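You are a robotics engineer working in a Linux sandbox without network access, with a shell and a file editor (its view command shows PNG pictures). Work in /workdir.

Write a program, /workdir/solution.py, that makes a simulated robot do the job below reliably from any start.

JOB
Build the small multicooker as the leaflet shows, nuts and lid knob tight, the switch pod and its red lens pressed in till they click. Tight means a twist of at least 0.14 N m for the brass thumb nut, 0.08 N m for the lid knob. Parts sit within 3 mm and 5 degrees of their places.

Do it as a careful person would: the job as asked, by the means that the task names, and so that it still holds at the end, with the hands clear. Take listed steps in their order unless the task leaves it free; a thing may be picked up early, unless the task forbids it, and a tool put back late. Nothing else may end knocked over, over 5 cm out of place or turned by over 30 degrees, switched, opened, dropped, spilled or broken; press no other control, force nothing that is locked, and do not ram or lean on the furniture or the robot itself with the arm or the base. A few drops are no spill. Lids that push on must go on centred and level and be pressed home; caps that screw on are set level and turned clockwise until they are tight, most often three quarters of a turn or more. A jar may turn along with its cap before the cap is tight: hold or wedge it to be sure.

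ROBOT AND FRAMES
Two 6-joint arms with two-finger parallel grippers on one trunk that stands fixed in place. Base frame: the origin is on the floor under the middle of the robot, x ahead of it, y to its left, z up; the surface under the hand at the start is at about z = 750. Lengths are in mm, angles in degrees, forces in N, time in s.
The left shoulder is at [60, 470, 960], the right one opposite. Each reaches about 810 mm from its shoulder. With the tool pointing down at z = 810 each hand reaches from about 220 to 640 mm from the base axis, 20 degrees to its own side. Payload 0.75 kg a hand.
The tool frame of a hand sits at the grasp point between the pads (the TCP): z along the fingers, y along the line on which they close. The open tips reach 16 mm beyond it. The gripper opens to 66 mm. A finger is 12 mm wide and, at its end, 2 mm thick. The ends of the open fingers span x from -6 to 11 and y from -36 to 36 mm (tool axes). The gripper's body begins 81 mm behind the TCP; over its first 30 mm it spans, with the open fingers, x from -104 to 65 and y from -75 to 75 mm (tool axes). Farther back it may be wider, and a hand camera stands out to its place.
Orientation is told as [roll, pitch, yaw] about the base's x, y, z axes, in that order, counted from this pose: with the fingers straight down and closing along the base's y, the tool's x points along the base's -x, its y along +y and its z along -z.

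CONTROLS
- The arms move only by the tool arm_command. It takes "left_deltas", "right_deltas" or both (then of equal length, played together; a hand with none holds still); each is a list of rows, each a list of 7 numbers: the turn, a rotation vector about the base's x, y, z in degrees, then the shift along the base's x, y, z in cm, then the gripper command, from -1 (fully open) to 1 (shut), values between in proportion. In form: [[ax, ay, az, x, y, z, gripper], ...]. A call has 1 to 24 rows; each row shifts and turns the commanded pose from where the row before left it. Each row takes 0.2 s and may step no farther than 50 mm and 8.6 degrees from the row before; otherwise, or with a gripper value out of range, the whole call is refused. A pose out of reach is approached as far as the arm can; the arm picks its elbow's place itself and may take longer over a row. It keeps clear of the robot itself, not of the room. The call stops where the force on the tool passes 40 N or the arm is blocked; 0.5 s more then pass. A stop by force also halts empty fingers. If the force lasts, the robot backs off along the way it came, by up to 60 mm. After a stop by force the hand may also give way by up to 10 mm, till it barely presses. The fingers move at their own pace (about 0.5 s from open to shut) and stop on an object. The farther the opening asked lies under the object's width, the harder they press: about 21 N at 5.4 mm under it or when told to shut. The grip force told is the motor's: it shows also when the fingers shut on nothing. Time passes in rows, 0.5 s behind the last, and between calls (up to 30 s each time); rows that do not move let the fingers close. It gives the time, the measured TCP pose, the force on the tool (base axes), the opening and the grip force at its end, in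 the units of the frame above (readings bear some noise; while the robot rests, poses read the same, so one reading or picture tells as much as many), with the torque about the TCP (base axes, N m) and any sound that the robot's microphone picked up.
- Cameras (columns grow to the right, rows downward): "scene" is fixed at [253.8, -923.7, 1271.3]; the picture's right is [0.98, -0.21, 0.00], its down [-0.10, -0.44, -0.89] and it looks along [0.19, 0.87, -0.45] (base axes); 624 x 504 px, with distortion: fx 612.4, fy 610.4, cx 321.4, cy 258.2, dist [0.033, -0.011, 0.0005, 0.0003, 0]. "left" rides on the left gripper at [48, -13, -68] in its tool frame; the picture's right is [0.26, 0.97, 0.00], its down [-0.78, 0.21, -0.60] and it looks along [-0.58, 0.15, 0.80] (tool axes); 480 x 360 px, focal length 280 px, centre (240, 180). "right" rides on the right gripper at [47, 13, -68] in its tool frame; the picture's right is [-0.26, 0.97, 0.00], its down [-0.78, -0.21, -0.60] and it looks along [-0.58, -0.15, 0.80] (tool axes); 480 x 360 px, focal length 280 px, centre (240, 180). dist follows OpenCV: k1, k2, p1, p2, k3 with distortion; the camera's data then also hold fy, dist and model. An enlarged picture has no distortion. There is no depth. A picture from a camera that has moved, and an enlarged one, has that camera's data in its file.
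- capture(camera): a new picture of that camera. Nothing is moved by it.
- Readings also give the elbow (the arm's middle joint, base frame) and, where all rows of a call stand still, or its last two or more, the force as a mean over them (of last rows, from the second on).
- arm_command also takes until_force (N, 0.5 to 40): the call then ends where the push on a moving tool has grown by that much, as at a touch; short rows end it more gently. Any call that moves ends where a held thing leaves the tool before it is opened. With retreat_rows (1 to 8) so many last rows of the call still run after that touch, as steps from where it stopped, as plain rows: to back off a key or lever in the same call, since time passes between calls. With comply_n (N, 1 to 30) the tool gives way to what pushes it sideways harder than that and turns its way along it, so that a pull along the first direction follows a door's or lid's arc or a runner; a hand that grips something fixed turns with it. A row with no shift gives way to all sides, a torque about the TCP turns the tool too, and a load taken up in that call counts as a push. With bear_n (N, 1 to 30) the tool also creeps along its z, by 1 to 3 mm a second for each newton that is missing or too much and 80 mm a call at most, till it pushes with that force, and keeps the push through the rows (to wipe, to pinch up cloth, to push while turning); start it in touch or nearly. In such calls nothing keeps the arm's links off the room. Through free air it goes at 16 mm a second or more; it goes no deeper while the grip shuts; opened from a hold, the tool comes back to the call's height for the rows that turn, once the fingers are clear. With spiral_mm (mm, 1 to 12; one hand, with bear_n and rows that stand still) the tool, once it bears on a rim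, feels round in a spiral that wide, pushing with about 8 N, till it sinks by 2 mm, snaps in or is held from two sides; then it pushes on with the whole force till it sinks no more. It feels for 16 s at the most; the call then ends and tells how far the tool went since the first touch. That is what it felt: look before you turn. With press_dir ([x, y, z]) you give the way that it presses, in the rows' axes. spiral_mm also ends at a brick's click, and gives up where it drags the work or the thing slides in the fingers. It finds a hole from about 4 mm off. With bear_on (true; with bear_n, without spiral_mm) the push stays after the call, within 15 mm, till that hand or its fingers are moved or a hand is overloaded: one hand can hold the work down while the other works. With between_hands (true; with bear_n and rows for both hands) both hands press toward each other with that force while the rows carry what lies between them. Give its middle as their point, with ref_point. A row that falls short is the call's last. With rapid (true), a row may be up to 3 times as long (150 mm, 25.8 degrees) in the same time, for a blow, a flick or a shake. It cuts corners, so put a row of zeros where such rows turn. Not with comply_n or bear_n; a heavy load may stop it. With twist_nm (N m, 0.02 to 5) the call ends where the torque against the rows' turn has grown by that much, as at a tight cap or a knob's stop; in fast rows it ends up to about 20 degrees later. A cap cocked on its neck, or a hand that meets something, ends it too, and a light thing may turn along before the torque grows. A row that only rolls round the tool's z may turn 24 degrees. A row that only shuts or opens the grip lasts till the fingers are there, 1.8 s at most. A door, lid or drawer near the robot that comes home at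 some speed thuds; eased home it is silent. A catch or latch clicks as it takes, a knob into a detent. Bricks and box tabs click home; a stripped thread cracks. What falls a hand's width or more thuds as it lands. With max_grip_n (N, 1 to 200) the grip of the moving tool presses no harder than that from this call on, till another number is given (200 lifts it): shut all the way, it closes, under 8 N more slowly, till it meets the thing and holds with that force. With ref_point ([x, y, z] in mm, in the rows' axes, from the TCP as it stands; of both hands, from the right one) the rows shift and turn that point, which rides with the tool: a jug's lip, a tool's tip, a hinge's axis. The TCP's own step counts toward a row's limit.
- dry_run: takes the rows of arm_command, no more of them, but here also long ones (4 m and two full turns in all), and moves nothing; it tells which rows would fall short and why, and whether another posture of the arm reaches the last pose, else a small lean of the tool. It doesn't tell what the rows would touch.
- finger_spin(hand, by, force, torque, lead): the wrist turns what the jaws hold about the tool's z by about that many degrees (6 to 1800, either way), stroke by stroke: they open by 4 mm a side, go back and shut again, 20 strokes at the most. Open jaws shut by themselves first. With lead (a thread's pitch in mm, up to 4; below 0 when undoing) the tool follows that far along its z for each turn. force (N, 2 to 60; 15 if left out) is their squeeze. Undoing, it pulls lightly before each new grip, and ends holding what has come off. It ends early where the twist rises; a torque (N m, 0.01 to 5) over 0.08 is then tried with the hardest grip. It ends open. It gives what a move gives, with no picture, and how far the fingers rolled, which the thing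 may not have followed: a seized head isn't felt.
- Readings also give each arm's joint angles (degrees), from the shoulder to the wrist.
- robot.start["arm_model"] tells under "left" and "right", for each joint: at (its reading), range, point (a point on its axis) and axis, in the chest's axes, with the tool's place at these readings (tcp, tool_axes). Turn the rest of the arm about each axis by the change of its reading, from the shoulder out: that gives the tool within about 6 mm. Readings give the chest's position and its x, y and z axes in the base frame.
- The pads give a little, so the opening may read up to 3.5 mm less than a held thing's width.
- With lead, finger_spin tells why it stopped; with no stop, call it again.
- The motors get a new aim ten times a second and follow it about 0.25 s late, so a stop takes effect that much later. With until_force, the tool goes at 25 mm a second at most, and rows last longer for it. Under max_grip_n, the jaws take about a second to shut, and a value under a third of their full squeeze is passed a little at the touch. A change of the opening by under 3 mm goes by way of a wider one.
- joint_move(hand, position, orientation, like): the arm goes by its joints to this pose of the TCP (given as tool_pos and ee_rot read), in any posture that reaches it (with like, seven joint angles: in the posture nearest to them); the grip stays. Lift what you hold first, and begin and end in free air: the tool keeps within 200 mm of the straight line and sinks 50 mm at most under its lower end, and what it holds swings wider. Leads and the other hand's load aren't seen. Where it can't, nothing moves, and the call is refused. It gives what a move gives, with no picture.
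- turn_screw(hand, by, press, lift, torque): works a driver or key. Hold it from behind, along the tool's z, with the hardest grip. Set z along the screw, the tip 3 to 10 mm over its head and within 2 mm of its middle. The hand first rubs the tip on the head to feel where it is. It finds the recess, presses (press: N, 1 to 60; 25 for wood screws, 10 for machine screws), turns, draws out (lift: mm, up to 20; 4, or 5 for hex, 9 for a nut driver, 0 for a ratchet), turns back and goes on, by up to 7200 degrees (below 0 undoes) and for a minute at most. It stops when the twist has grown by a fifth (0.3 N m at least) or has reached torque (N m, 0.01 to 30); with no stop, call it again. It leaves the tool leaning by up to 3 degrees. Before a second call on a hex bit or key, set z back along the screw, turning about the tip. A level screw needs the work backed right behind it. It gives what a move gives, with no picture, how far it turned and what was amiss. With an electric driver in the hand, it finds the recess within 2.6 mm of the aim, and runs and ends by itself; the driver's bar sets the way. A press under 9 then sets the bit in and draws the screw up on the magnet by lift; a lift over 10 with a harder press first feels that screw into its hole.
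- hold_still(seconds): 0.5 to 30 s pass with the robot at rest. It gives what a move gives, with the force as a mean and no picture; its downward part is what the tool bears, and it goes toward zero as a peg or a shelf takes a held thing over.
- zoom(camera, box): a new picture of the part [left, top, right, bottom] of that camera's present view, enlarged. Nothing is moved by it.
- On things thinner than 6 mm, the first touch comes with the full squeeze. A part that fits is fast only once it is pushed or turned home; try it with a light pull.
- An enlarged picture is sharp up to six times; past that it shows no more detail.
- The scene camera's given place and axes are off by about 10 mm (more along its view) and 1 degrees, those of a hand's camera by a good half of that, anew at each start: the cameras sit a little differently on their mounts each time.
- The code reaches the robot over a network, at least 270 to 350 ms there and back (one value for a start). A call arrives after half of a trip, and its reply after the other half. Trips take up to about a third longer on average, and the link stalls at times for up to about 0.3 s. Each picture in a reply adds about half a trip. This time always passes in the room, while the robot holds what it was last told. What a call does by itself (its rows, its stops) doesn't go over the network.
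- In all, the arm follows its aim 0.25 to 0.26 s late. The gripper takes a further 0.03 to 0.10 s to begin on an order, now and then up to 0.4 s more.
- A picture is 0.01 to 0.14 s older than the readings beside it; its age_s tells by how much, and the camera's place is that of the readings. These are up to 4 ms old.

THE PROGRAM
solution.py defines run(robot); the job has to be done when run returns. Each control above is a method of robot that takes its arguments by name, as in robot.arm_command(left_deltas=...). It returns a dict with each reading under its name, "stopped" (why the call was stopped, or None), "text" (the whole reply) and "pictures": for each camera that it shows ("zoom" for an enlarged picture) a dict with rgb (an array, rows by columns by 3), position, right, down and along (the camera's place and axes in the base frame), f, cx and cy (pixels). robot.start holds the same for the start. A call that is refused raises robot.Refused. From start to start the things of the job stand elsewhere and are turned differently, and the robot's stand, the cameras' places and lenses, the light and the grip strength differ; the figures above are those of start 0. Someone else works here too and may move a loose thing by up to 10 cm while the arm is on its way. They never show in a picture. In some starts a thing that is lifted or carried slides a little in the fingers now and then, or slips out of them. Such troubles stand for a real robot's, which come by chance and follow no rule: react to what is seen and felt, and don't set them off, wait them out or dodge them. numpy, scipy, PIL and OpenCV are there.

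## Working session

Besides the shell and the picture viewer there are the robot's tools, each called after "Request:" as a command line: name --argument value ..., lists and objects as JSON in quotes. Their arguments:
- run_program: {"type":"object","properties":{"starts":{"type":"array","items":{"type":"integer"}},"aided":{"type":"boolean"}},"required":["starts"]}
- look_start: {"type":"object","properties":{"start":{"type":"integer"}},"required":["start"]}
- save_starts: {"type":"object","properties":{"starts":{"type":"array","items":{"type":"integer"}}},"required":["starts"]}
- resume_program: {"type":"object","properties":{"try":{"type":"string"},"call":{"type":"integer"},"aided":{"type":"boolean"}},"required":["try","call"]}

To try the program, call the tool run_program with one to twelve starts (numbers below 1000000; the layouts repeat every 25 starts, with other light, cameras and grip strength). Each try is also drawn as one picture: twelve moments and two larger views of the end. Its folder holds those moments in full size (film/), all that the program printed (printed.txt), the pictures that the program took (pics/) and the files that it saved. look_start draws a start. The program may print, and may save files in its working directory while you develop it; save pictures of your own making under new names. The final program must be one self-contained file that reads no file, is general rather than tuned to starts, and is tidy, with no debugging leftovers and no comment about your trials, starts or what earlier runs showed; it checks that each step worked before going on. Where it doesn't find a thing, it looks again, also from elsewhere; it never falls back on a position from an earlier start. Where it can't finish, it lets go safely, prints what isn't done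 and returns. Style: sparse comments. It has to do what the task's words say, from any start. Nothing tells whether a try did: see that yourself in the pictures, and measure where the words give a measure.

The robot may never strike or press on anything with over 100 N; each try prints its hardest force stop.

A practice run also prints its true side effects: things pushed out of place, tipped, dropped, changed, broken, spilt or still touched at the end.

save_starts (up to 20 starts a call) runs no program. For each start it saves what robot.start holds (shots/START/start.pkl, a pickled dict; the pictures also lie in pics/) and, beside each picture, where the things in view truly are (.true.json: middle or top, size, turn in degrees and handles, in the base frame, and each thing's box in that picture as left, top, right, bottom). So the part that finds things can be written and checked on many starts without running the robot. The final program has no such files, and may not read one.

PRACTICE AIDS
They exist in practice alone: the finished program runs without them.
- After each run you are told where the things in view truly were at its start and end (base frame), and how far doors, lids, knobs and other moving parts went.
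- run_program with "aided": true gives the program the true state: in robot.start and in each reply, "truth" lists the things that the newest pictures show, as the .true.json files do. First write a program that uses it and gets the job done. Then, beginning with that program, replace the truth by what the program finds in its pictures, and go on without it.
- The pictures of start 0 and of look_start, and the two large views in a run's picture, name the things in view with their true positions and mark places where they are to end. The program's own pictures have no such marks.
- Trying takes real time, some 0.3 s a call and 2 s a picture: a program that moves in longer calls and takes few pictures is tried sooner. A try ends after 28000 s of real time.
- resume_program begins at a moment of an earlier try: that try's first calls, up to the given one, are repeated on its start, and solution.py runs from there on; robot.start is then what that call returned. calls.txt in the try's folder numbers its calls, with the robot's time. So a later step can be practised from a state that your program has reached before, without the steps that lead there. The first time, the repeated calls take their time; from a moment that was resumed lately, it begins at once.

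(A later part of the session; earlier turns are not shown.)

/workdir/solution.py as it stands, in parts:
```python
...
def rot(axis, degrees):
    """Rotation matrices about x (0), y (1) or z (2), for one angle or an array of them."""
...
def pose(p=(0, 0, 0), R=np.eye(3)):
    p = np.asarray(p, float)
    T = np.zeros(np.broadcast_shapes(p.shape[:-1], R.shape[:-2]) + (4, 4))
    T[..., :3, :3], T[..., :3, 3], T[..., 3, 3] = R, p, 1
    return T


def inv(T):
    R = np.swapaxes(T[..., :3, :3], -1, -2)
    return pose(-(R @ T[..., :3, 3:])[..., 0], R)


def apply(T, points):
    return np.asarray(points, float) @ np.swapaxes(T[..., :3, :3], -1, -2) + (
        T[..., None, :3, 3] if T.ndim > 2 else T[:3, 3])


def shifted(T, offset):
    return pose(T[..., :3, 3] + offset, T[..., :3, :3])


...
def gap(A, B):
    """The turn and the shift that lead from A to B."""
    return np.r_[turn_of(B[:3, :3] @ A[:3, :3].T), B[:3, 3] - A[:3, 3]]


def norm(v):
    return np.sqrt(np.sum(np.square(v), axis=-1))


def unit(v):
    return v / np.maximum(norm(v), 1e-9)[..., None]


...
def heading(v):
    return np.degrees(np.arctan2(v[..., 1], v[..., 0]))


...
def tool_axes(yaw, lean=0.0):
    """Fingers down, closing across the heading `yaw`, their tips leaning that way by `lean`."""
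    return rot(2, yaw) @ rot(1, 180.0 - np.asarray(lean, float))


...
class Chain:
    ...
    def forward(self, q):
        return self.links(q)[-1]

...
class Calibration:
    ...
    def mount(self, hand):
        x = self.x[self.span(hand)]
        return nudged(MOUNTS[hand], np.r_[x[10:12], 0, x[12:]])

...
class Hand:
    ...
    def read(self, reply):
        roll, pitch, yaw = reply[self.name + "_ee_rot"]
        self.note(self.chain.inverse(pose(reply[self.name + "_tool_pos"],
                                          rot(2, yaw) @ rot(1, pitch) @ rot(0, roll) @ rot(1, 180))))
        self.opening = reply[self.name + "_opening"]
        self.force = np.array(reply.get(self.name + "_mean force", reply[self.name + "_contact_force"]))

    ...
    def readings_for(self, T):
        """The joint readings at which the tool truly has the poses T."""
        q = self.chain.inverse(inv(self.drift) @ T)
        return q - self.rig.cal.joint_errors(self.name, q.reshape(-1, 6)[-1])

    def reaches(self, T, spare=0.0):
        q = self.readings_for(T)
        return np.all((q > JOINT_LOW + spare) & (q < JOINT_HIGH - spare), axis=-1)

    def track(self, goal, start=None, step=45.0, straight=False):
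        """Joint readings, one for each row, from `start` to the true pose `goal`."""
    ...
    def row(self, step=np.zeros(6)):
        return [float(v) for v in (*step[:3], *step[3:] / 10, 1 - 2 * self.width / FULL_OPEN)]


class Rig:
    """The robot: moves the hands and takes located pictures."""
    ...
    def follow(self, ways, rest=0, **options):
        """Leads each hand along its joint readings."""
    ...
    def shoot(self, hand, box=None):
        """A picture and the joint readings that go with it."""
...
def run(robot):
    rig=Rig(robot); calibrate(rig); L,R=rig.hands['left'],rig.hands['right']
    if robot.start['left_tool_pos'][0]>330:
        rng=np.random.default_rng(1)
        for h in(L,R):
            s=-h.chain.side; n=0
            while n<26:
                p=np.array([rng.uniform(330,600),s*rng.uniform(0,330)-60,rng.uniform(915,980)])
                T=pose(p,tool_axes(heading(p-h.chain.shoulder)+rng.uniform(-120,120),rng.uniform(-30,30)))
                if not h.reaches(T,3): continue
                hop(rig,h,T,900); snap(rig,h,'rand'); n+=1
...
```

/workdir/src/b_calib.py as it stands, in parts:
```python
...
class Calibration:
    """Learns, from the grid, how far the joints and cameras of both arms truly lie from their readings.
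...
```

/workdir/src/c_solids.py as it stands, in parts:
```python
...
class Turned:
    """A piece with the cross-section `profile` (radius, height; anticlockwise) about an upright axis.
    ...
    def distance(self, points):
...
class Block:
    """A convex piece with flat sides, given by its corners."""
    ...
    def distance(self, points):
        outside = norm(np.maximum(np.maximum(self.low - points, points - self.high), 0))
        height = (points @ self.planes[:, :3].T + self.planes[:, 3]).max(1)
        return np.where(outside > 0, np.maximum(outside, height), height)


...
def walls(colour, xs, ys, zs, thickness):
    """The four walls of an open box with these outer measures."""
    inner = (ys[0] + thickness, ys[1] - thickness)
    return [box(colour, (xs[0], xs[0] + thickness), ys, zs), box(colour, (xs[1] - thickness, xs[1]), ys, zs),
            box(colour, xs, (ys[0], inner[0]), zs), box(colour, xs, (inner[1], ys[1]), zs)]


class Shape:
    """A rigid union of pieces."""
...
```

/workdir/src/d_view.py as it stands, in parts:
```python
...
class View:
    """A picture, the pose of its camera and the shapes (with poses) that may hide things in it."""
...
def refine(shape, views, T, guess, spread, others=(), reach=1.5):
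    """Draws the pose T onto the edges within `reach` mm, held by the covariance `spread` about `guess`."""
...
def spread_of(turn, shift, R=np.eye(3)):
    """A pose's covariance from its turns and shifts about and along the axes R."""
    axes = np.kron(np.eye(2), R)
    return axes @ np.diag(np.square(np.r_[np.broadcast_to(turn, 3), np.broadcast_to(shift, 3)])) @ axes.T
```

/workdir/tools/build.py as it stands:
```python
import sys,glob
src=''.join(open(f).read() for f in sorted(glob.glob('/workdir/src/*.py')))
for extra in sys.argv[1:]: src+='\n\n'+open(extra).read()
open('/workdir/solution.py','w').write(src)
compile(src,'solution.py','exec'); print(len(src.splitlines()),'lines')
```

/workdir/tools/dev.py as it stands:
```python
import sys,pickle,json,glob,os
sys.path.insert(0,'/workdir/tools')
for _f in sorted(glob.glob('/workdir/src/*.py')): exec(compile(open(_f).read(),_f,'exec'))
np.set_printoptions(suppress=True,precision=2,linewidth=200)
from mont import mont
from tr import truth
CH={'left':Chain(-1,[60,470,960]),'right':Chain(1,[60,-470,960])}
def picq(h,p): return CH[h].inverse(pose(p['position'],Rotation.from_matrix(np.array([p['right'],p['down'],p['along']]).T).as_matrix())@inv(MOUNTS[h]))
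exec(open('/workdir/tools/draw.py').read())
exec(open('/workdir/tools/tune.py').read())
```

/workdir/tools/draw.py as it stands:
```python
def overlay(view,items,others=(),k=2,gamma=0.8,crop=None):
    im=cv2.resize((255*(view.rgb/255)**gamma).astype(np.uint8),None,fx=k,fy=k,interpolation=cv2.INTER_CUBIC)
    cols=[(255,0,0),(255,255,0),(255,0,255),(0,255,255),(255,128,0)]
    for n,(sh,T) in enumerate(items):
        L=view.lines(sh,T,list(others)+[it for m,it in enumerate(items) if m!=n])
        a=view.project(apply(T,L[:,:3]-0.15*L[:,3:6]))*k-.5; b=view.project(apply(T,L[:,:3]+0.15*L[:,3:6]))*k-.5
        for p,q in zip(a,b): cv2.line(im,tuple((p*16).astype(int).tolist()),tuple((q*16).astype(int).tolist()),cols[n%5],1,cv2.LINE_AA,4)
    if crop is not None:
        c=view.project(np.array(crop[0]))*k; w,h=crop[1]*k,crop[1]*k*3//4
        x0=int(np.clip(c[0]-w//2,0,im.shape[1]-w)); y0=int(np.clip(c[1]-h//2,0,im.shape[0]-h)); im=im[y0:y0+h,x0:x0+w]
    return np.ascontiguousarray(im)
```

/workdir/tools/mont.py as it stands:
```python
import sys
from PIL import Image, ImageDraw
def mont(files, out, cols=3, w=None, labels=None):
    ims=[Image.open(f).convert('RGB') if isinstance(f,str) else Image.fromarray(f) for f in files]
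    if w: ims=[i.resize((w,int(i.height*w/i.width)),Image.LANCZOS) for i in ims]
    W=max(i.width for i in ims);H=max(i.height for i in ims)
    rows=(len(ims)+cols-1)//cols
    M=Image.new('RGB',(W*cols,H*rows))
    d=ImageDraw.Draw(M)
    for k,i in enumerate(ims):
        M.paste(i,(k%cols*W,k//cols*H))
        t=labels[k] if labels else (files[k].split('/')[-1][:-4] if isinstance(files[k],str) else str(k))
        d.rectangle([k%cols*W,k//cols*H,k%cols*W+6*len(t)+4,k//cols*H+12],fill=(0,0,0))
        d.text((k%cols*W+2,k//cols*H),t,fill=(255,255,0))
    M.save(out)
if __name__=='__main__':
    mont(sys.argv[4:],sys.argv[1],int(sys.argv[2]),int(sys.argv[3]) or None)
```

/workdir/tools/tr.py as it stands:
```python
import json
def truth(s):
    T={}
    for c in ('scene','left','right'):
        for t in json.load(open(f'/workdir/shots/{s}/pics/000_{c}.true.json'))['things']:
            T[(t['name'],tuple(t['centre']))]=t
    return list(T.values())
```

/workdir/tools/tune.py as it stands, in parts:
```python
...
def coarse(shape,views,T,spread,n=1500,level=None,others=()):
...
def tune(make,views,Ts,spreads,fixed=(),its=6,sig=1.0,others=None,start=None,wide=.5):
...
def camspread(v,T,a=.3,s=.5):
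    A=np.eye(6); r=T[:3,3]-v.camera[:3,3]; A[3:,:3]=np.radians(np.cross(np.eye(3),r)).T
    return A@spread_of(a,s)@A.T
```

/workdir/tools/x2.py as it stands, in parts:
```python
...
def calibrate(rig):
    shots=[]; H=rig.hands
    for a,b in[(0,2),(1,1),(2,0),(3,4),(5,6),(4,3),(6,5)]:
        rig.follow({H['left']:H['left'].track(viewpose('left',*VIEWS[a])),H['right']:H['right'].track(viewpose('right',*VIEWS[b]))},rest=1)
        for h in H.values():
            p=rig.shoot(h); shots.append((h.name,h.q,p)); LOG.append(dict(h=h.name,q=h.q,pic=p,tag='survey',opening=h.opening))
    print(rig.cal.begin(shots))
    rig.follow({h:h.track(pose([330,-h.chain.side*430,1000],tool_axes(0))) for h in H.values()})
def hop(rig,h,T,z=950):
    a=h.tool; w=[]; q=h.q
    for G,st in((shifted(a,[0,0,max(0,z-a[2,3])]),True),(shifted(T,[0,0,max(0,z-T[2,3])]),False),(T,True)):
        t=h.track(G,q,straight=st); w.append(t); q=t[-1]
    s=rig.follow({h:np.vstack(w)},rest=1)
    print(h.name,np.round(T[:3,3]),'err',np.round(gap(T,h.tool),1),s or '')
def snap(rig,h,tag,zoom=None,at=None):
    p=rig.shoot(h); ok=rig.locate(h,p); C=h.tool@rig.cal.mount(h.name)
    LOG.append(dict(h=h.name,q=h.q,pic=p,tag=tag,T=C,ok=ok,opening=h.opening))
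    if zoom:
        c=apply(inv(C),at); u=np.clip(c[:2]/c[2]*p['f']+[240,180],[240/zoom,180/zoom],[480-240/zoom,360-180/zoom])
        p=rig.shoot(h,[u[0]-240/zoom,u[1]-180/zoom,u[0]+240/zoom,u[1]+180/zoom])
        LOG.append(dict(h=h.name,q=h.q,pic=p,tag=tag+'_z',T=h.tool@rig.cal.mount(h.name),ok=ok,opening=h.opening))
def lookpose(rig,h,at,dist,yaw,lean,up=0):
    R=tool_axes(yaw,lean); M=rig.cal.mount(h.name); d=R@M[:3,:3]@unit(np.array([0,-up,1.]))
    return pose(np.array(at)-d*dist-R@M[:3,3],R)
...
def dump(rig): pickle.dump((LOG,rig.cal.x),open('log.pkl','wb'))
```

View /workdir/tmp/m1.png

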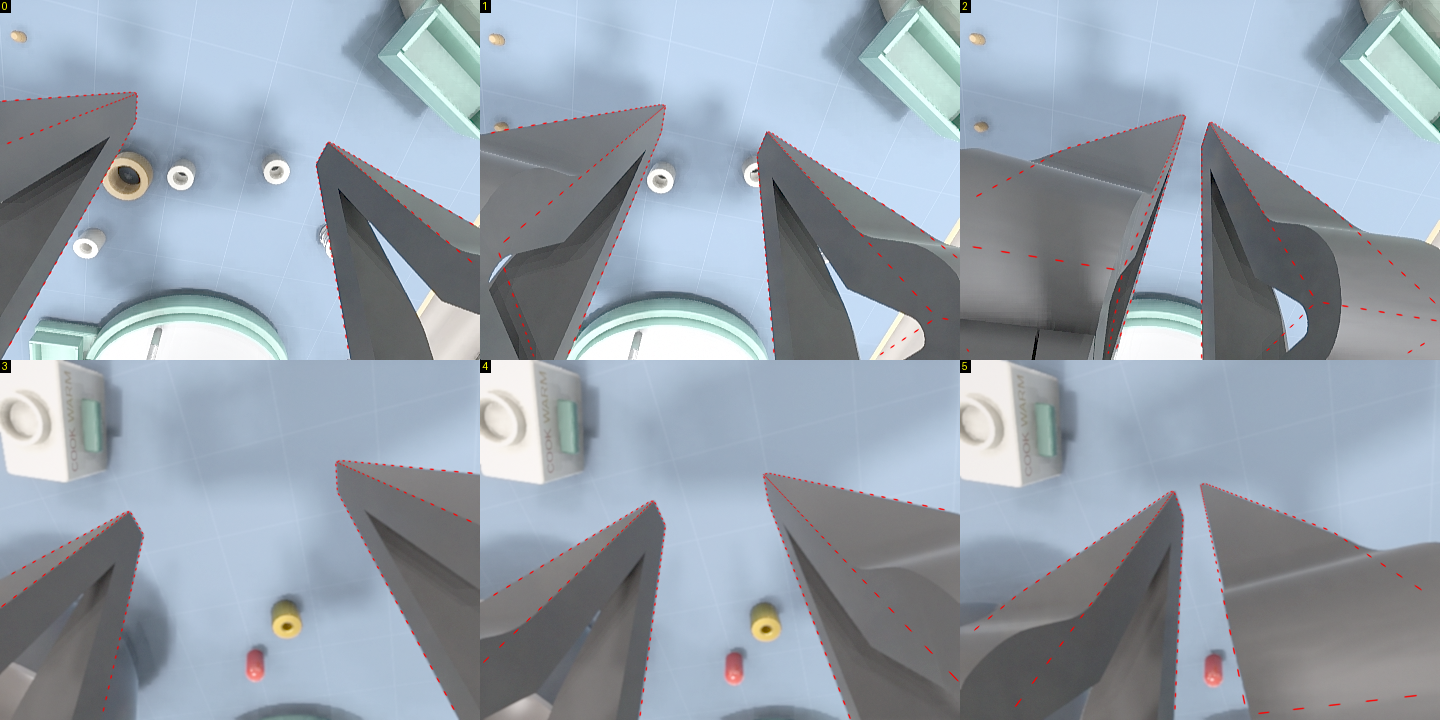

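```bash
cd /workdir
cat > src/f_parts.py <<'E'


# ---------------------------------------------------------------- the parts
# Each shape stands on z = 0 as it does in the cooker; the pod's side is toward -x.

BLUE, WOOD, BRASS, RED, PINK, GREEN, PALE, STEEL, DARK = range(9)
POSTS = [rot(2, a)[:2, 0] * 66.0 for a in (0, 120, 240)]


def mirrored(points):
    return [(x, side * y, z) for x, y, z in points for side in (1, -1)]


BASE = Shape(
    Turned(GREEN, [(77.0, 3.0), (85.5, 3.0, 1), (85.5, 18.0, 1), (79.0, 18.0), (79.0, 25.0), (77.0, 25.0)]),
    Turned(STEEL, [(0, 3.0), (77.0, 3.0), (77.0, 19.0), (15.3, 19.0), (15.3, 24.0), (13.6, 24.0), (13.6, 19.0), (0, 19.0)]),
    *[Turned(STEEL, [(0, 19.0), (3, 19.0), (3, 44.8), (1.8, 46.0), (0, 46.0)], at) for at in POSTS],
    *walls(GREEN, (-126.0, -91.0), (-28.5, 28.5), (10.6, 21.5), 2.0),
    box(GREEN, (-127.5, -80), (-29.7, 29.7), (3.5, 10.6)),
    Block(GREEN, mirrored([(x, y, z) for x in (-86.0, -79.1) for y, z in ((14.4, 18.0), (14.4, 24.5), (12.0, 27.0))])))
SPACER = Shape(Turned(PALE, [(3.5, 0, 1.2), (7.6, 0, 0.8), (7.6, 14, 0.8), (3.5, 14, 1.2)]))
SPRING = Shape(Turned(STEEL, [(9.4, 0), (11.6, 0), (11.6, 16), (9.4, 16)]))
PLATE = Shape(
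    Turned(STEEL, [(18.0, 0), (48.0, 0), (48.0, 14, 1.0), (18.0, 14, 0.8)]),
    *[Turned(STEEL, [(3.6, 0), (9.2, 0), (9.2, 4.0), (3.6, 4.0)], at) for at in POSTS],
    *[box(STEEL, (44, 61), (-7.0, 7.0), (0, 3.9), turn) for turn in (0, 120, 240)])
NUT = Shape(Turned(BRASS, [(4.0, 0), (8.8, 0), (9.7, 1.0), (9.7, 17.0), (8.8, 18), (4.0, 18), (3.1, 17.1), (3.1, 0.9)]))
THERMOSTAT = Shape(Turned(BRASS, [(0, 12.0), (16.0, 12.0), (16.0, 23.0, 0.8), (0, 23.5)]),
                   Turned(DARK, [(0, 0), (8.0, 0), (8.0, 12.0), (0, 12.0)]))
SHELL = Shape(
    Turned(PALE, [(80.0, 0), (83.0, 0), (83.0, 81.0), (80.0, 81.0)]),
    Turned(GREEN, [(73.5, 81.0), (84.5, 81.0), (84.5, 88), (73.5, 88)]),
    *walls(GREEN, (-21.0, 21.0), (86.0, 115.0), (30.0, 45.0), 2.0), box(GREEN, (-21.0, 21.0), (81, 115.0), (27.0, 30.0)),
    *walls(GREEN, (-31.0, 31.0), (-108.0, -86.1), (30.1, 45.1), 2.0), box(GREEN, (-31.0, 31.0), (-108.0, -81), (27.1, 30.1)))
POD = Shape(box(PALE, (-14.5, 14.5), (-24.6, 24.6), (0, 39.6)),
            Turned(PALE, [(7.4, 39.6), (9.4, 39.6), (9.4, 46), (7.4, 46)]),
            box(GREEN, (-20.0, -14.5), (-12.0, 12.0), (18.0, 25.0)))
LENS = Shape(Turned(RED, [(0, 0), (7.0, 0, 0.6), (7.0, 16.0), (6.0, 18.5), (3.5, 20.4), (0, 21)]))
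POT = Shape(Turned(DARK, [(0, 0), (38.0, 0), (52.0, 10), (62.0, 25), (68.0, 45), (71.5, 76), (69.0, 76), (65.5, 45),
                          (60, 26), (50, 12), (37, 3), (0, 3)]))
LID = Shape(Turned(STEEL, [(0, 0), (75.0, 0), (75.0, 2.0), (57, 11.0), (33, 18.0), (11.1, 21.0), (11.1, 32.0), (3, 32.0),
                           (3, 40), (2, 41), (0, 41)]))
KNOB = Shape(Turned(GREEN, [(3.3, 0), (11.0, 0), (11.0, 12.0), (16.6, 12.0), (16.6, 23.5), (15.0, 25), (0, 25), (0, 10), (3.3, 10)]))
CUP = Shape(*walls(STEEL, (-18, 18), (-12, 12), (2, 36), 2.0), box(STEEL, (-18, 18), (-12, 12), (0, 2)))
HOLDER = Shape(*walls(PINK, (-28, 28), (-8, 8), (2, 46), 2.0), box(PINK, (-28, 28), (-8, 8), (0, 2)))
PADDLE = Shape(
    Block(PALE, mirrored([(s * x, 4, z) for s in (1, -1) for x, z in ((17.0, 0), (23.0, 8.0), (23.0, 40.0), (8.0, 60.0))])),
    Block(PALE, mirrored([(s * x, 4, z) for s in (1, -1) for x, z in ((8.0, 60.0), (8.1, 131.0), (4.0, 135))])))

# The mat and what is fixed on it, about the place where the base is laid out.
MAT_LOW, MAT_HIGH = np.array([-175.5, -441.0]), np.array([183.5, 441.0])
MAT = Shape(box(BLUE, *zip(MAT_LOW, MAT_HIGH), (-12, 0)))
FIXTURES = Shape(
    Turned(WOOD, [(10.0, 0), (15.0, 0), (15.0, 14.0), (10.0, 14.0)], (-73.0, 172.0)),
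    *[Turned(WOOD, [(0, 0), (2.5, 0), (2.5, 12.0), (0, 12.0)], (-135.0, y)) for y in (142.0, 190.0, 238.0)],
    *walls(WOOD, (141.0, 159.0), (-28.0, 28.0), (0, 25.0), 4.0))


def fingers(opening, grown=0.0):
    """Both fingers in the tool's frame; a grown pair serves to mask them in pictures."""
    blade = [(-2.3, 0, 16), (7.7, 0, 16), (-2.3, 1.5, 16), (7.7, 1.5, 16), (17.2, 22, -30), (-18, 22, -30),
             (22.3, 6.7, -55), (-26.5, 6.7, -55), (22.3, 27, -55), (-26.5, 27, -55)]
    knuckle = [(x, y, z) for x, z in ((16, -33), (30, -42), (33, -58), (0, -58)) for y in (5, 28)]
    pieces = [np.array(p, float) for p in ([blade, knuckle] if grown else [blade])]
    pieces = [p + grown * np.sign(p - p[:4].mean(0) + [0, 0, 1]) + [0, opening / 2, 0] for p in pieces]
    return Shape(*[Block(DARK, p * [1, side, 1]) for p in pieces for side in (1, -1)])


def hand_balls(side, opening):
    """Balls (x, y, z, radius) in the tool's frame that cover the hand with some room to spare."""
    balls = []
    for z in (15, 12, 8, 3, -4, -13, -25, -38, -52, -66):
        back = 16 - z
        radius = min(0.8 + 0.17 * back, 11)
        low, high = -2.3 - 0.34 * min(back, 70) + radius, 7.7 + 0.21 * back + 8 * (z < -30) - radius
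        for x in np.linspace(low, high, 3):
            balls += [(x, s * (opening / 2 + 0.095 * back + radius), z, radius + 0.06 * back) for s in (1, -1)]
    balls += [(-2, y, -88, 30) for y in range(-56, 57, 28)]
    balls += [(51, 13 * side, -79, 19), (30, 10 * side, -88, 18), (-5, 0, -120, 40), (-3, 0, -160, 38), (0, 0, -200, 40)]
    balls += [(x, y, z, 22) for x, z in ((-98, -111), (-77, -121), (-52, -124)) for y in (-11, 11)]
    return np.array(balls, float)
E
cat >> tools/tune.py <<'E'
import re,ast
def tune_src(name,views,Ts,spreads,write=False,**k):
    src=open('/workdir/src/f_parts.py').read()
    node=[n for n in ast.parse(src).body if isinstance(n,ast.Assign) and getattr(n.targets[0],'id','')==name][0]
    text=ast.get_source_segment(src,node.value); lits=list(dict.fromkeys(re.findall(r'\d+\.\d+',text))); nm={l:'p'+l.replace('.','_') for l in lits}
    ns={}; exec('def %s_(%s): return %s'%(name,','.join(f'{nm[l]}={l}' for l in lits),re.sub(r'\d+\.\d+',lambda m:nm[m.group()],text)),globals(),ns)
    k['fixed']=[nm[l] for l in k.get('fixed',())]
    sh,Ts,par=tune(ns[name+'_'],views,Ts,spreads,**k)
    return sh,Ts,re.sub(r'\d+\.\d+',lambda m:'%.1f'%par[nm[m.group()]],text)
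E
cat > tools/x3.py <<'E'
TR=[(SPACER,'spacer',(336,174,762),0,'left'),(SPRING,'spring',(495,175,762),0,'left'),(THERMOSTAT,'thermo',(387,153,762),0,'left'),(PLATE,'plate',(334,380,762),0,'left'),(SHELL,'shell',(535,328,762),0,'left'),
 (BASE,'base',(450,29,762),0,'left'),(PADDLE,'paddle',(598,29,762),90,'left'),
 (NUT,'nut',(406,-258,762),0,'right'),(KNOB,'knob',(294,-154,762),0,'right'),(POT,'pot',(557,-160,762),0,'right'),(LID,'lid',(337,-390,762),0,'right'),(POD,'pod',(596,-304,762),0,'right'),(HOLDER,'holder',(613,-385,762),70,'right'),(CUP,'cup',(594,-439,750),0,'right')]
def clear(h,T):
    b=hand_balls(h.chain.side,66); P=apply(T,b[:,:3]); c=(P[:,2]-762-b[:,3]).min()
    if (P[:,0]+b[:,3]-.45*(P[:,2]-750)).max()>660 or (P[:,0]-b[:,3]).min()<170: return -1
    for sh,_,p,yaw,_ in TR: c=min(c,(sh.distance(apply(inv(pose(p,rot(2,yaw))),P))-b[:,3]).min())
    return c
def views(rig,h,tag,at,dist,zoom,n,z=960):
    got=[]
    for lean in (20,-20,5,30):
        for yaw in range(-180,180,20):
            T=lookpose(rig,h,at,dist,yaw,lean,.15)
            if h.reaches(T,3) and clear(h,T)>18: got.append((T,(T@rig.cal.mount(h.name))[:3,2]))
    pick=got[:1]
    while got and len(pick)<n: pick.append(max(got,key=lambda g:min(norm(g[1]-p[1]) for p in pick)))
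    for T,_ in sorted(pick,key=lambda g:h.readings_for(g[0])[5]):
        up=T.copy()
        a=h.tool; w=[]; q=h.q
        for G,st in((a,True),(T,False)):
            G=shifted(G,[0,0,max(0,z-G[2,3])])
            while not h.reaches(G,1) and norm(G[:2,3]-h.chain.shoulder[:2])>300: G=shifted(G,np.r_[-10*unit(G[:2,3]-h.chain.shoulder[:2]),0])
            w.append(h.track(G,q,straight=st)); q=w[-1][-1]
        w.append(h.track(T,q,straight=True)); rig.follow({h:np.vstack(w)},rest=1)
        snap(rig,h,tag,zoom,np.array(at,float))
def fine(rig,h,p,lean):
    rng=np.random.default_rng(1); yaw=heading(np.array(p[:2])-h.chain.shoulder[:2])
    T=pose(p,tool_axes(yaw,lean)); hop(rig,h,T,960)
    for k in range(14):
        T=shifted(T,[0,0,-25] if k==0 else np.r_[rng.normal(size=2)*1.5,-3*(k%2)])
        q0=h.q.copy(); l0=h.lead.copy(); way=h.track(T,step=12,straight=True); rig.follow({h:way},rest=0); q1=h.q.copy()
        if k%3==0: rig.shoot(h)
        print('F',h.name,k,np.round(way[-1]-q0,2),np.round(q1-way[-1],2),np.round(gap(T,h.tool),1),np.round(h.q-q1,2) if k%3==0 else '')
def run(robot):
    np.set_printoptions(suppress=True,linewidth=200)
    rig=Rig(robot); calibrate(rig); L,R=rig.hands['left'],rig.hands['right']
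    if robot.start['left_tool_pos'][0]==400.0 or abs(robot.start['left_tool_pos'][0]-400)<1.5:
        Z={'spacer':(7,170,6,4),'spring':(8,170,6,4),'thermo':(14,170,5,4),'plate':(7,230,1.8,4),'shell':(45,290,1.3,4),'base':(20,250,1.3,4),'paddle':(70,260,1.8,4),'nut':(9,170,6,4),'knob':(12,170,5,4),'pot':(40,260,1.5,3),'lid':(15,240,1.5,4),'pod':(23,180,3,5),'holder':(23,190,3,4),'cup':(18,180,4,4)}
        for sh,tag,p,yaw,hn in TR:
            h=rig.hands[hn]; dz,dist,zoom,n=Z[tag]
            views(rig,h,tag,np.array(p)+[0,0,dz],dist,zoom,n)
            if tag=='shell':
                for dy in (100,-97): views(rig,h,'handle',np.array(p)+[0,dy,40],190,3,3)
            if tag=='base':
                views(rig,h,'sock',np.array(p)+[-100,0,18],180,3,4); views(rig,h,'wring',np.array(p)+[-100,180,8],180,2,2); views(rig,h,'stand',np.array(p)+[150,0,12],200,3,2,980)
            if tag=='paddle': hop(rig,L,pose([330,430,1000],tool_axes(0)))
            if tag=='lid': views(rig,h,'boss',np.array(p)+[0,0,30],180,5,3)
        dump(rig)
    else:
        fine(rig,L,[450,200,900],0); fine(rig,L,[560,60,930],30); hop(rig,L,pose([330,430,1000],tool_axes(0))); fine(rig,R,[330,-300,900],0)
        hop(rig,R,pose([330,-430,1000],tool_axes(0)))
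        for y in (50,250,350,470):
          for yaw,lean in ((0,0),(90,0),(0,-25),(90,30)):
            hop(rig,L,pose([300,y,900],tool_axes(yaw,lean)),900); last=None
            for x in range(260,130,-10):
                d=gap(L.chain.forward(L.q),pose([x,y,768],tool_axes(yaw,lean)))
                r=robot.dry_run(left_deltas=[L.row(d)])
                if r.get('left hand would fall short'): last=r['text']; break
            print('D',y,yaw,lean,x,bool(L.reaches(pose([x,y,768],tool_axes(yaw,lean)))),(last or '')[:260].replace('\n',' | '))
E
python3 tools/build.py tools/x2.py tools/x3.py && python3 -c "
import time;t=time.time();exec(open('solution.py').read());print(time.time()-t, len(hand_balls(1,30)), len(BASE.edges), len(SHELL.edges))
t=time.time();fingers(30,.7);print(time.time()-t)"
```

```text
986 lines
1.3896265029907227 76 2349 1930
0.07491850852966309
```

Request:
run_program --starts '[0,2]'

```text
start 0: the program ran to its end; ended at 577 s after 270 calls; force stops 0; side effects: none; picture: runs/010_start0/film.png
truly, at the start (base frame, mm): ceramic spacer middle [336.0, 174.0, 769.0], turned -58.0 degrees; ceramic spacer middle [300.0, 142.0, 769.0], turned -96.0 degrees; ceramic spacer middle [590.0, 161.0, 769.0], turned 115.0 degrees; coil spring middle [495.0, 175.0, 770.0], turned 6.0 degrees; heating plate middle [348.0, 380.0, 769.0], turned -90.0 degrees; round thermostat middle [387.0, 153.0, 774.0], turned 61.0 degrees; cooker shell middle [535.0, 332.0, 806.0], turned -90.0 degrees; small black pot middle [557.0, -160.0, 800.0], turned -166.0 degrees; steel lid middle [337.0, -390.0, 782.0], turned -115.0 degrees; drip cup middle [594.0, -439.0, 768.0], turned -92.0 degrees; paddle holder middle [613.0, -385.0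, 785.0], turned -19.0 degrees; rice paddle middle [593.0, 29.0, 829.0], turned -90.0 degrees; brass thumb nut middle [430.0, -95.0, 771.0], turned 12.0 degrees; brass thumb nut middle [288.0, 22.0, 771.0], turned -64.0 degrees; brass thumb nut middle [406.0, -258.0, 771.0], turned 176.0 degrees; switch pod middle [596.0, -304.0, 785.0], turned -12.0 degrees
truly, at the end (base frame, mm): ceramic spacer middle [336.0, 174.0, 769.0], turned -58.0 degrees; ceramic spacer middle [300.0, 142.0, 769.0], turned -96.0 degrees; ceramic spacer middle [590.0, 161.0, 769.0], turned 115.0 degrees; coil spring middle [495.0, 175.0, 770.0], turned 6.0 degrees; heating plate middle [348.0, 380.0, 769.0], turned -90.0 degrees; round thermostat middle [387.0, 153.0, 774.0], turned 61.0 degrees; cooker shell middle [535.0, 332.0, 806.0], turned -90.0 degrees; small black pot middle [557.0, -160.0, 800.0], turned -166.0 degrees; steel lid middle [337.0, -390.0, 782.0], turned -115.0 degrees; drip cup middle [594.0, -439.0, 768.0], turned -92.0 degrees; paddle holder middle [613.0, -385.0, 785.0], turned -19.0 degrees; rice paddle middle [593.0, 29.0, 829.0], turned -90.0 degrees; brass thumb nut middle [430.0, -95.0, 771.0], turned 12.0 degrees; brass thumb nut middle [288.0, 22.0, 771.0], turned -64.0 degrees; brass thumb nut middle [406.0, -258.0, 771.0], turned 176.0 degrees; switch pod middle [596.0, -304.0, 785.0], turned -12.0 degrees
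{'left': 6, 'right': 7}
left [ 330.  430. 1000.] err [-1.  -0.5  0.7  2.5 -2.2 11.6]

start 2: the program ran to its end; ended at 210 s after 187 calls; force stops 0; side effects: none; picture: runs/010_start2/film.png
truly, at the start (base frame, mm): ceramic spacer middle [358.0, 261.0, 769.0], turned -90.0 degrees; ceramic spacer middle [415.0, 278.0, 769.0], turned 120.0 degrees; ceramic spacer middle [304.0, 196.0, 769.0], turned 47.0 degrees; coil spring middle [475.0, 236.0, 770.0], turned 179.0 degrees; heating plate middle [298.0, 439.0, 769.0], turned -170.0 degrees; round thermostat middle [207.0, 250.0, 762.0], turned 100.0 degrees; cooker shell middle [517.0, 446.0, 806.0], turned -113.0 degrees; small black pot middle [536.0, -100.0, 800.0], turned 6.0 degrees; steel lid middle [305.0, -342.0, 782.0], turned 114.0 degrees; drip cup middle [619.0, -265.0, 768.0], turned 25.0 degrees; paddle holder middle [607.0, -322.0, 779.0], turned -116.0 degrees; rice paddle middle [543.0, 79.0, 829.0], turned -90.0 degrees; brass thumb nut middle [369.0, -98.0, 771.0], turned -170.0 degrees; switch pod middle [452.0, -244.0, 785.0], turned -112.0 degrees; pilot lens middle [398.0, -63.0, 772.0], turned 176.0 degrees; lid knob middle [498.0, -331.0, 774.0], turned 67.0 degrees
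truly, at the end (base frame, mm): ceramic spacer middle [358.0, 261.0, 769.0], turned -90.0 degrees; ceramic spacer middle [415.0, 278.0, 769.0], turned 120.0 degrees; ceramic spacer middle [304.0, 196.0, 769.0], turned 47.0 degrees; coil spring middle [475.0, 236.0, 770.0], turned 179.0 degrees; heating plate middle [298.0, 439.0, 769.0], turned -170.0 degrees; round thermostat middle [207.0, 250.0, 762.0], turned 100.0 degrees; cooker shell middle [517.0, 446.0, 806.0], turned -113.0 degrees; small black pot middle [536.0, -100.0, 800.0], turned 6.0 degrees; steel lid middle [305.0, -342.0, 782.0], turned 114.0 degrees; paddle holder middle [607.0, -322.0, 779.0], turned -116.0 degrees; rice paddle middle [543.0, 79.0, 829.0], turned -90.0 degrees; brass thumb nut middle [369.0, -98.0, 771.0], turned -170.0 degrees; switch pod middle [452.0, -244.0, 785.0], turned -112.0 degrees; pilot lens middle [398.0, -63.0, 772.0], turned 176.0 degrees; lid knob middle [498.0, -331.0, 774.0], turned 67.0 degrees; cooker base middle [374.0, 80.0, 785.0], turned -90.0 degrees
ose from here; it does with the tool turned by [-15.0, 0.0, 0.0] degrees about the base axes)
left [300. 350. 900.] err [-0.2  1.5  0.5 -1.1 -2.4  1.9] 
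D 350 0 0 200 True left hand would fall short: row 1 (row 1: the arm would meet the robot's body; short by 8.0 mm and 0.0 degrees; no clear posture reaches the last pose from here; it does with the tool turned by [-11.0, 11.0, 0.0] degrees about the base axes)
left [300. 350. 900.] err [ 1.  -0.2 -0.1  0.7  0.6  1.3] 
D 350 90 0 230 True left hand would fall short: row 1 (row 1: the arm would meet the robot's body; short by 16.0 mm and 1.0 degrees; no clear posture reaches the last pose from here; it does with the tool turned by [-11.0, 11.0, 0.0] degrees about the base axes)
left [300. 350. 900.] err [-0.1  1.5  0.3  0.2 -0.5 -1.9] 
D 350 0 -25 180 True left hand would fall short: row 1 (row 1: the arm would meet the robot's body; short by 10.0 mm and 0.0 degrees; no clear posture reaches the last pose from here)
left [300. 350. 900.] err [ 1.5  0.4 -0.3  0.4  0.4  1.3] 
D 350 90 30 250 True left hand would fall short: row 1 (row 1: the arm would meet the robot's body; short by 7.0 mm and 0.0 degrees; no clear posture reaches the last pose from here; it does with the tool turned by [-15.0, 0.0, 0.0] degrees about the base axes)
left [300. 470. 900.] err [-0.7  1.3  0.3 -1.1 -1.9  1.8] 
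D 470 0 0 230 True left hand would fall short: row 1 (row 1: the arm would meet the robot's body; short by 6.0 mm and 0.0 degrees; no clear posture reaches the last pose from here; it does with the tool turned by [-11.0, 11.0, 0.0] degrees about the base axes)
left [300. 470. 900.] err [ 0.7  0.3 -0.4  0.7 -1.  -0.1] 
D 470 90 0 240 True left hand would fall short: row 1 (row 1: the arm would meet the robot's body; short by 14.0 mm and 1.0 degrees; no clear posture reaches the last pose from here; it does with the tool turned by [-11.0, 11.0, 0.0] degrees about the base axes)
left [300. 470. 900.] err [-0.   1.   0.5 -0.5  0.5 -3.8] 
D 470 0 -25 180 True left hand would fall short: row 1 (row 1: the arm would meet the robot's body; short by 10.0 mm and 0.0 degrees; no clear posture reaches the last pose from here)
left [300. 470. 900.] err [1.  0.8 0.  1.  0.7 2. ] 
D 470 90 30 250 True left hand would fall short: row 1 (row 1: the arm would meet the robot's body; short by 9.0 mm and 0.0 degrees; no clear posture reaches the last pose from here; it does with the tool turned by [-15.0, 0.0, 0.0] degrees about the base axes)
```

```bash
cd /workdir && grep '^F' runs/010_start2/printed.txt | cut -c1-170; grep '^D' runs/010_start2/printed.txt | cut -c1-22 | tr '\n' ';'
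```

```text
F left 0 [ 0.07  1.23  1.5  -0.17 -3.57  0.87] [-0.03  0.18  0.19  0.06 -0.06  0.05] [ 0.1  0.3  0.1 -0.8  0.4 -2.6] [ 0.01  0.02  0.01  0.05 -0.08 -0.05]
F left 1 [-0.13 -0.01  0.11 -0.11 -0.35 -0.16] [-0.23  0.06  0.16  0.19  0.09 -0.12] [ 0.   0.4  0.2 -0.4  1.9 -1.3] 
F left 2 [ 0.39  0.21 -0.63 -0.19  0.11  0.28] [ 0.03  0.1   0.17 -0.06 -0.17  0.15] [ 0.1  0.1  0.1 -0.5  0.3 -1.7] 
F left 3 [-0.19  0.26 -0.19  0.06 -0.19 -0.31] [ 0.07  0.15 -0.36 -0.07  0.13  0.19] [-0.  -0.1  0.1  1.3 -1.3  0.8] [-0.01  0.05 -0.14  0.04  0.04  0.01]
F left 4 [-0.09 -0.41  0.86  0.03 -0.32 -0.24] [ 0.08  0.37 -0.38 -0.06  0.03  0.19] [ 0.1 -0.   0.1  0.9 -1.2 -1.2] 
F left 5 [-0.16 -0.09  0.53  0.06 -0.46 -0.27] [ 0.07  0.05  0.15 -0.03  0.03  0.15] [ 0.2  0.2  0.1 -1.1  0.2 -1.1] 
F left 6 [-0.16 -0.12 -0.02  0.03 -0.08 -0.24] [ 0.08  0.06  0.1  -0.02  0.06  0.16] [ 0.1  0.1  0.1 -0.8  0.  -0.9] [-0.01 -0.01 -0.   -0.01 -0.06  0.04]
F left 7 [ 0.03  0.06  0.34  0.03 -0.55 -0.1 ] [-0.04 -0.03  0.55  0.   -0.47 -0.52] [ 0.   0.  -0.5 -1.   1.2 -2.3] 
F left 8 [ 0.   -0.16 -0.21 -0.    0.32  0.48] [-0.   -0.02  0.11 -0.01  0.14  0.15] [ 0.1  0.2  0.1 -0.9  0.7 -0.3] 
F left 9 [ 0.04  0.33 -0.    0.01 -0.55 -0.11] [-0.06 -0.31 -0.06  0.05 -0.21  0.03] [-0.3 -0.4 -0.   1.3 -1.3  2.9] [ 0.11  0.06 -0.12 -0.06  0.11  0.02]
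F left 10 [0.07 0.12 0.41 0.02 0.   0.07] [-0.05 -0.1  -0.04 -0.03  0.07 -0.02] [-0.  -0.1  0.   0.4  0.4  1.1] 
F left 11 [ 0.09  0.4   0.16  0.03 -0.48  0.06] [-0.03 -0.33  0.2  -0.01  0.15 -0.02] [ 0.   0.   0.  -0.8  0.9  1.8] 
F left 12 [-0.26  0.46 -0.43  0.01 -0.05 -0.27] [ 0.2  -0.1   0.06 -0.01  0.07  0.21] [-0.  -0.1 -0.  -0.6 -1.3  0.9] [-0.01 -0.01 -0.07 -0.03 -0.08 -0.03]
F left 13 [ 0.37  0.07  0.72  0.04 -0.66  0.38] [-0.08  0.   -0.2   0.1   0.11 -0.25] [-0.1 -0.  -0.1  0.8 -0.1  0.9] 
F left 0 [-0.19 -0.14  3.93  0.5  -4.04 -0.67] [-0.27  0.23 -0.07  0.44  0.29 -0.36] [ 0.1  0.5  0.1  0.9  1.6 -2.7] [ 0.02  0.11 -0.16 -0.05 -0.    0.09]
F left 1 [ 0.11 -0.29  0.72 -0.3  -0.83  0.1 ] [-0.12  0.16  0.07  0.09  0.14 -0.02] [ 0.2  0.3  0.1  0.   1.4 -2.5] 
F left 2 [ 0.24  0.26 -0.85 -0.17  0.22  0.19] [-0.1  -0.12  0.74  0.12 -0.56 -0.14] [ 0.   0.1 -0.  -0.4  1.4 -2.8] 
F left 3 [-0.04  0.43 -0.75 -0.02  0.25 -0.04] [ 0.03 -0.28  0.42 -0.31 -0.22 -0.34] [ 0.4 -0.4 -0.4  0.6  0.3  0.7] [ 0.02  0.23 -0.43 -0.12  0.14  0.09]
F left 4 [-0.07 -0.26  0.57  0.44 -0.19  0.23] [ 0.05  0.15 -0.32  0.19  0.1   0.19] [-0.2  0.1  0.1 -0.1 -1.3  0.3] 
F left 5 [-0.12  0.05  0.54 -0.14 -0.52 -0.28] [ 0.02  0.03  0.54  0.23 -0.43  0.02] [-0.1  0.3  0.1 -1.3  0.  -3.3] 
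F left 6 [-0.09 -0.16 -0.31 -0.18  0.32 -0.12] [ 0.09  0.18 -1.46 -0.47  1.08  0.25] [ 0.  -0.4 -0.   2.7 -0.9  6.5] [-0.1  -0.03  0.02  0.14 -0.11 -0.22]
F left 7 [ 0.11 -0.16  2.05  0.27 -1.56  0.09] [ 0.01  0.21  0.72 -0.05 -0.65 -0.07] [ 0.3  0.2 -0.1 -1.   0.9 -6.2] 
F left 8 [-0.03 -0.49 -0.2   0.06  0.41  0.03] [ 0.12  0.39 -0.13  0.32  0.59  0.01] [ 0.3  0.9 -0.  -2.7 -0.6 -4.5] 
F left 9 [-0.09 -0.14  0.25 -0.34 -0.96  0.03] [-0.05  0.16  0.3   0.32 -0.59 -0.34] [-0.2 -0.  -0.2  0.8 -0.4 -2.8] [-0.04  0.14 -0.27  0.04  0.13 -0.06]
F left 10 [ 0.2  -0.47  0.28 -0.44  0.31  0.55] [-0.12  0.23  0.18 -0.19  0.49 -0.03] [ 0.7  0.6  0.  -0.8  3.  -4.6] 
F left 11 [ 0.15  0.02 -0.05  0.16 -0.86  0.07] [ 0.1   0.01 -0.83 -0.25  0.18  0.26] [-0.3 -0.6  0.1  1.9 -2.2  5.2] 
F left 12 [-0.35  0.12  0.57  0.42 -0.06 -0.6 ] [ 0.   -0.08  0.35  0.21 -0.52  0.03] [-0.1  0.1  0.  -0.9 -0.1 -2.6] [ 0.03  0.12  0.06 -0.07  0.11 -0.02]
F left 13 [ 0.47 -0.2   0.46 -0.48 -0.31  0.67] [-0.05  0.07  0.14  0.24 -0.03 -0.61] [ 0.2  0.1 -0.4 -0.5  0.4 -1.7] 
F right 0 [-0.21  2.46  1.96 -0.22 -5.04 -0.37] [-0.25 -0.11  0.05  0.08  0.06 -0.24] [ 0.1  0.  -0.1 -0.4 -2.1  0.4] [-0.07 -0.17  0.22 -0.   -0.06 -0.03]
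F right 1 [ 0.46  0.82 -0.28 -0.08 -0.54  0.41] [-0.09 -0.01  0.05 -0.2   0.06  0.2 ] [-0.2  0.  -0.2  0.1 -1.2 -0.2] 
F right 2 [-0.25 -0.09  0.08  0.2  -0.09 -0.55] [-0.05 -0.13  0.1   0.22 -0.16 -0.22] [ 0.2 -0.1  0.  -0.1  0.3  0.3] 
F right 3 [ 0.02  0.74 -0.21 -0.22 -0.35  0.19] [-0.23 -0.15  0.2   0.21 -0.14 -0.39] [ 0.1  0.   0.  -0.8 -1.8  0.1] [-0.04 -0.15  0.19 -0.08 -0.01  0.02]
F right 4 [ 0.48  0.26 -0.34 -0.13  0.14  0.57] [-0.25 -0.01  0.04 -0.07 -0.12  0.07] [ 0.  -0.1 -0.3  1.  -1.3 -0.1] 
F right 5 [ 0.27  0.5   0.03  0.07 -0.43 -0.06] [ 0.05  0.08 -0.14 -0.08  0.17 -0.12] [-0.1  0.1  0.2  0.2  0.2  0.1] 
F right 6 [ 0.07 -0.    0.04  0.08 -0.14  0.24] [ 0.02 -0.03  0.2   0.16  0.05  0.2 ] [-0.1  0.3 -0.4 -2.2 -1.3 -1. ] [-0.06 -0.1   0.22 -0.05 -0.07  0.06]
F right 7 [ 0.11  0.35  0.02 -0.11 -0.64 -0.19] [-0.07 -0.16 -0.23  0.05  0.2  -0.11] [ 0.1 -0.1  0.   1.1  0.4  1.8] 
F right 8 [ 0.28  0.14  0.25 -0.05 -0.21  0.32] [ 0.02 -0.09  0.12 -0.09 -0.32  0.08] [ 0.1 -0.3 -0.   0.4  0.1 -0. ] 
F right 9 [-0.1   0.45  0.12  0.09 -0.28 -0.16] [ 0.06 -0.11  0.07 -0.12  0.15  0.14] [-0.1  0.1  0.  -1.3 -1.3  0.3] [-0.1  -0.12  0.18  0.03  0.   -0.14]
F right 10 [ 0.09  0.05  0.01  0.08 -0.23  0.05] [-0.04  0.39 -0.23  0.14 -0.04  0.07] [ 0.   0.2 -0.2  0.8  0.7 -1.2] 
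F right 11 [-0.03 -0.03  0.48 -0.14 -0.57 -0.14] [ 0.03 -0.01 -0.15  0.28  0.28 -0.35] [ 0.1  0.2  0.2 -0.4  0.8  0.6] 
F right 12 [ 0.01  0.38 -0.38 -0.28 -0.13  0.39] [ 0.08 -0.32  0.11 -0.25 -0.27  0.46] [ 0.  -0.6 -0.   0.4 -0.2  1.6] [ 0.03 -0.11  0.1  -0.15  0.   -0.07]
F right 13 [-0.15  0.07  1.06  0.4  -0.64 -0.42] [-0.05  0.05  0.18  0.13 -0.12 -0.31] [ 0.   0.2  0.2 -0.8 -0.5 -1. ] 
D 50 0 0 200 True left;D 50 90 0 230 True lef;D 50 0 -25 180 True le;D 50 90 30 240 True le;D 250 0 0 200 True lef;D 250 90 0 230 True le;D 250 0 -25 180 True l;D 250 90 30 250 True l;D 350 0 0 200 True lef;D 350 90 0 230 True le;D 350 0 -25 180 True l;D 350 90 30 250 True l;D 470 0 0 230 True lef;D 470 90 0 240 True le;D 470 0 -25 180 True l;D 470 90 30 250 True l;
```

```bash
cd /workdir && cat > tmp/l10.py <<'E'
exec(open('/workdir/tools/dev.py').read())
LOG,X=pickle.load(open('/workdir/runs/010_start0/log.pkl','rb')); cal=Calibration(CH); cal.x=X
FS=fingers(66,1.5)
def V(e): return View(e['pic'],e['T'],[(FS,e['T']@inv(cal.mount(e['h'])))])
def pairs(tag): return [(V(LOG[i]),V(LOG[i+1]),LOG[i]['ok']) for i in range(len(LOG)) if LOG[i]['tag']==tag]
OBJ={'spacer':('SPACER',(336,174,762),0),'spring':('SPRING',(495,175,762),0),'thermo':('THERMOSTAT',(387,153,762),0),'plate':('PLATE',(334,380,762),0),'shell':('SHELL',(535,328,762),0),'handle':('SHELL',(535,328,762),0),'base':('BASE',(450,29,762),0),'sock':('BASE',(450,29,762),0),'paddle':('PADDLE',(593,29,762),90),'nut':('NUT',(406,-258,762),0),'knob':('KNOB',(294,-154,762),0),'pot':('POT',(557,-160,762),0),'lid':('LID',(337,-390,762),0),'boss':('LID',(337,-390,762),0),'pod':('POD',(596,-304,762),78),'holder':('HOLDER',(613,-385,762),71),'cup':('CUP',(594,-439,750),-2),'wring':('FIXTURES',(450,29,762),0),'stand':('FIXTURES',(450,29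,762),0)}
def fitall(tags,wide=4):
    name,p,yaw=OBJ[tags[0]]; sh=globals()[name]; P=sum((pairs(t) for t in tags),[]); T0=pose(p,rot(2,yaw))
    sp=spread_of([.05,.05,1],[wide,wide,.1]); vs=[a for a,b,ok in P if ok]
    T1=refine(sh,vs,coarse(sh,vs,T0,sp),T0,sp).T; out=[]
    for a,b,ok in P:
        s=camspread(a,T1,.15 if ok else .4,.4 if ok else 1.5); f=refine(sh,[a,b],coarse(sh,[a,b],T1,s*3,500),T1,s,reach=.8); out.append((a,b,ok,f,s))
    return sh,T1,out
E
cat > tmp/a.py <<'E'
exec(open('/workdir/tmp/l10.py').read())
from collections import Counter
print(Counter(e['tag'] for e in LOG if not e['tag'].endswith('_z')))
ims=[]
for tags in (['cup'],['holder'],['pod'],['paddle'],['handle'],['stand','wring']):
    sh,T,out=fitall(tags); print(tags,T[:3,3],heading(T[:3,0]),[(ok,round(f.share,2)) for a,b,ok,f,s in out])
    ims+=[overlay(b,[(sh,f.T)],k=1) for a,b,ok,f,s in out][:4 if tags!=['handle'] else 6]
mont(ims[:25],'tmp/m1.png',5,400)
E
python3 tmp/a.py
```

```text
Counter({'survey': 14, 'handle': 6, 'pod': 5, 'spacer': 4, 'spring': 4, 'thermo': 4, 'plate': 4, 'shell': 4, 'base': 4, 'sock': 4, 'paddle': 4, 'nut': 4, 'knob': 4, 'lid': 4, 'holder': 4, 'cup': 4, 'pot': 3, 'boss': 3, 'wring': 2, 'stand': 2})
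['cup'] [ 597.26 -438.78  750.16] -2.5401311693303734 [(True, np.float64(0.73)), (False, np.float64(0.69)), (True, np.float64(0.65)), (False, np.float64(0.71))]
['holder'] [ 616.18 -384.88  762.23] 71.40702258656111 [(True, np.float64(0.81)), (True, np.float64(0.8)), (True, np.float64(0.66)), (True, np.float64(0.73))]
['pod'] [ 600.09 -299.89  761.79] 77.66217866393569 [(True, np.float64(0.4)), (True, np.float64(0.46)), (True, np.float64(0.48)), (True, np.float64(0.53)), (True, np.float64(0.4))]
['paddle'] [595.17  29.98 761.72] 84.03236132874079 [(True, np.float64(0.37)), (True, np.float64(0.38)), (True, np.float64(0.37)), (True, np.float64(0.27))]
['handle'] [536.59 332.32 762.27] 0.6122056383571254 [(True, np.float64(0.58)), (False, np.float64(0.57)), (False, np.float64(0.5)), (True, np.float64(0.46)), (False, np.float64(0.43)), (False, np.float64(0.52))]
['stand', 'wring'] [448.81  30.55 761.8 ] -0.4117907503865267 [(True, np.float64(0.54)), (True, np.float64(0.54)), (True, np.float64(0.4)), (True, np.float64(0.3))]
```

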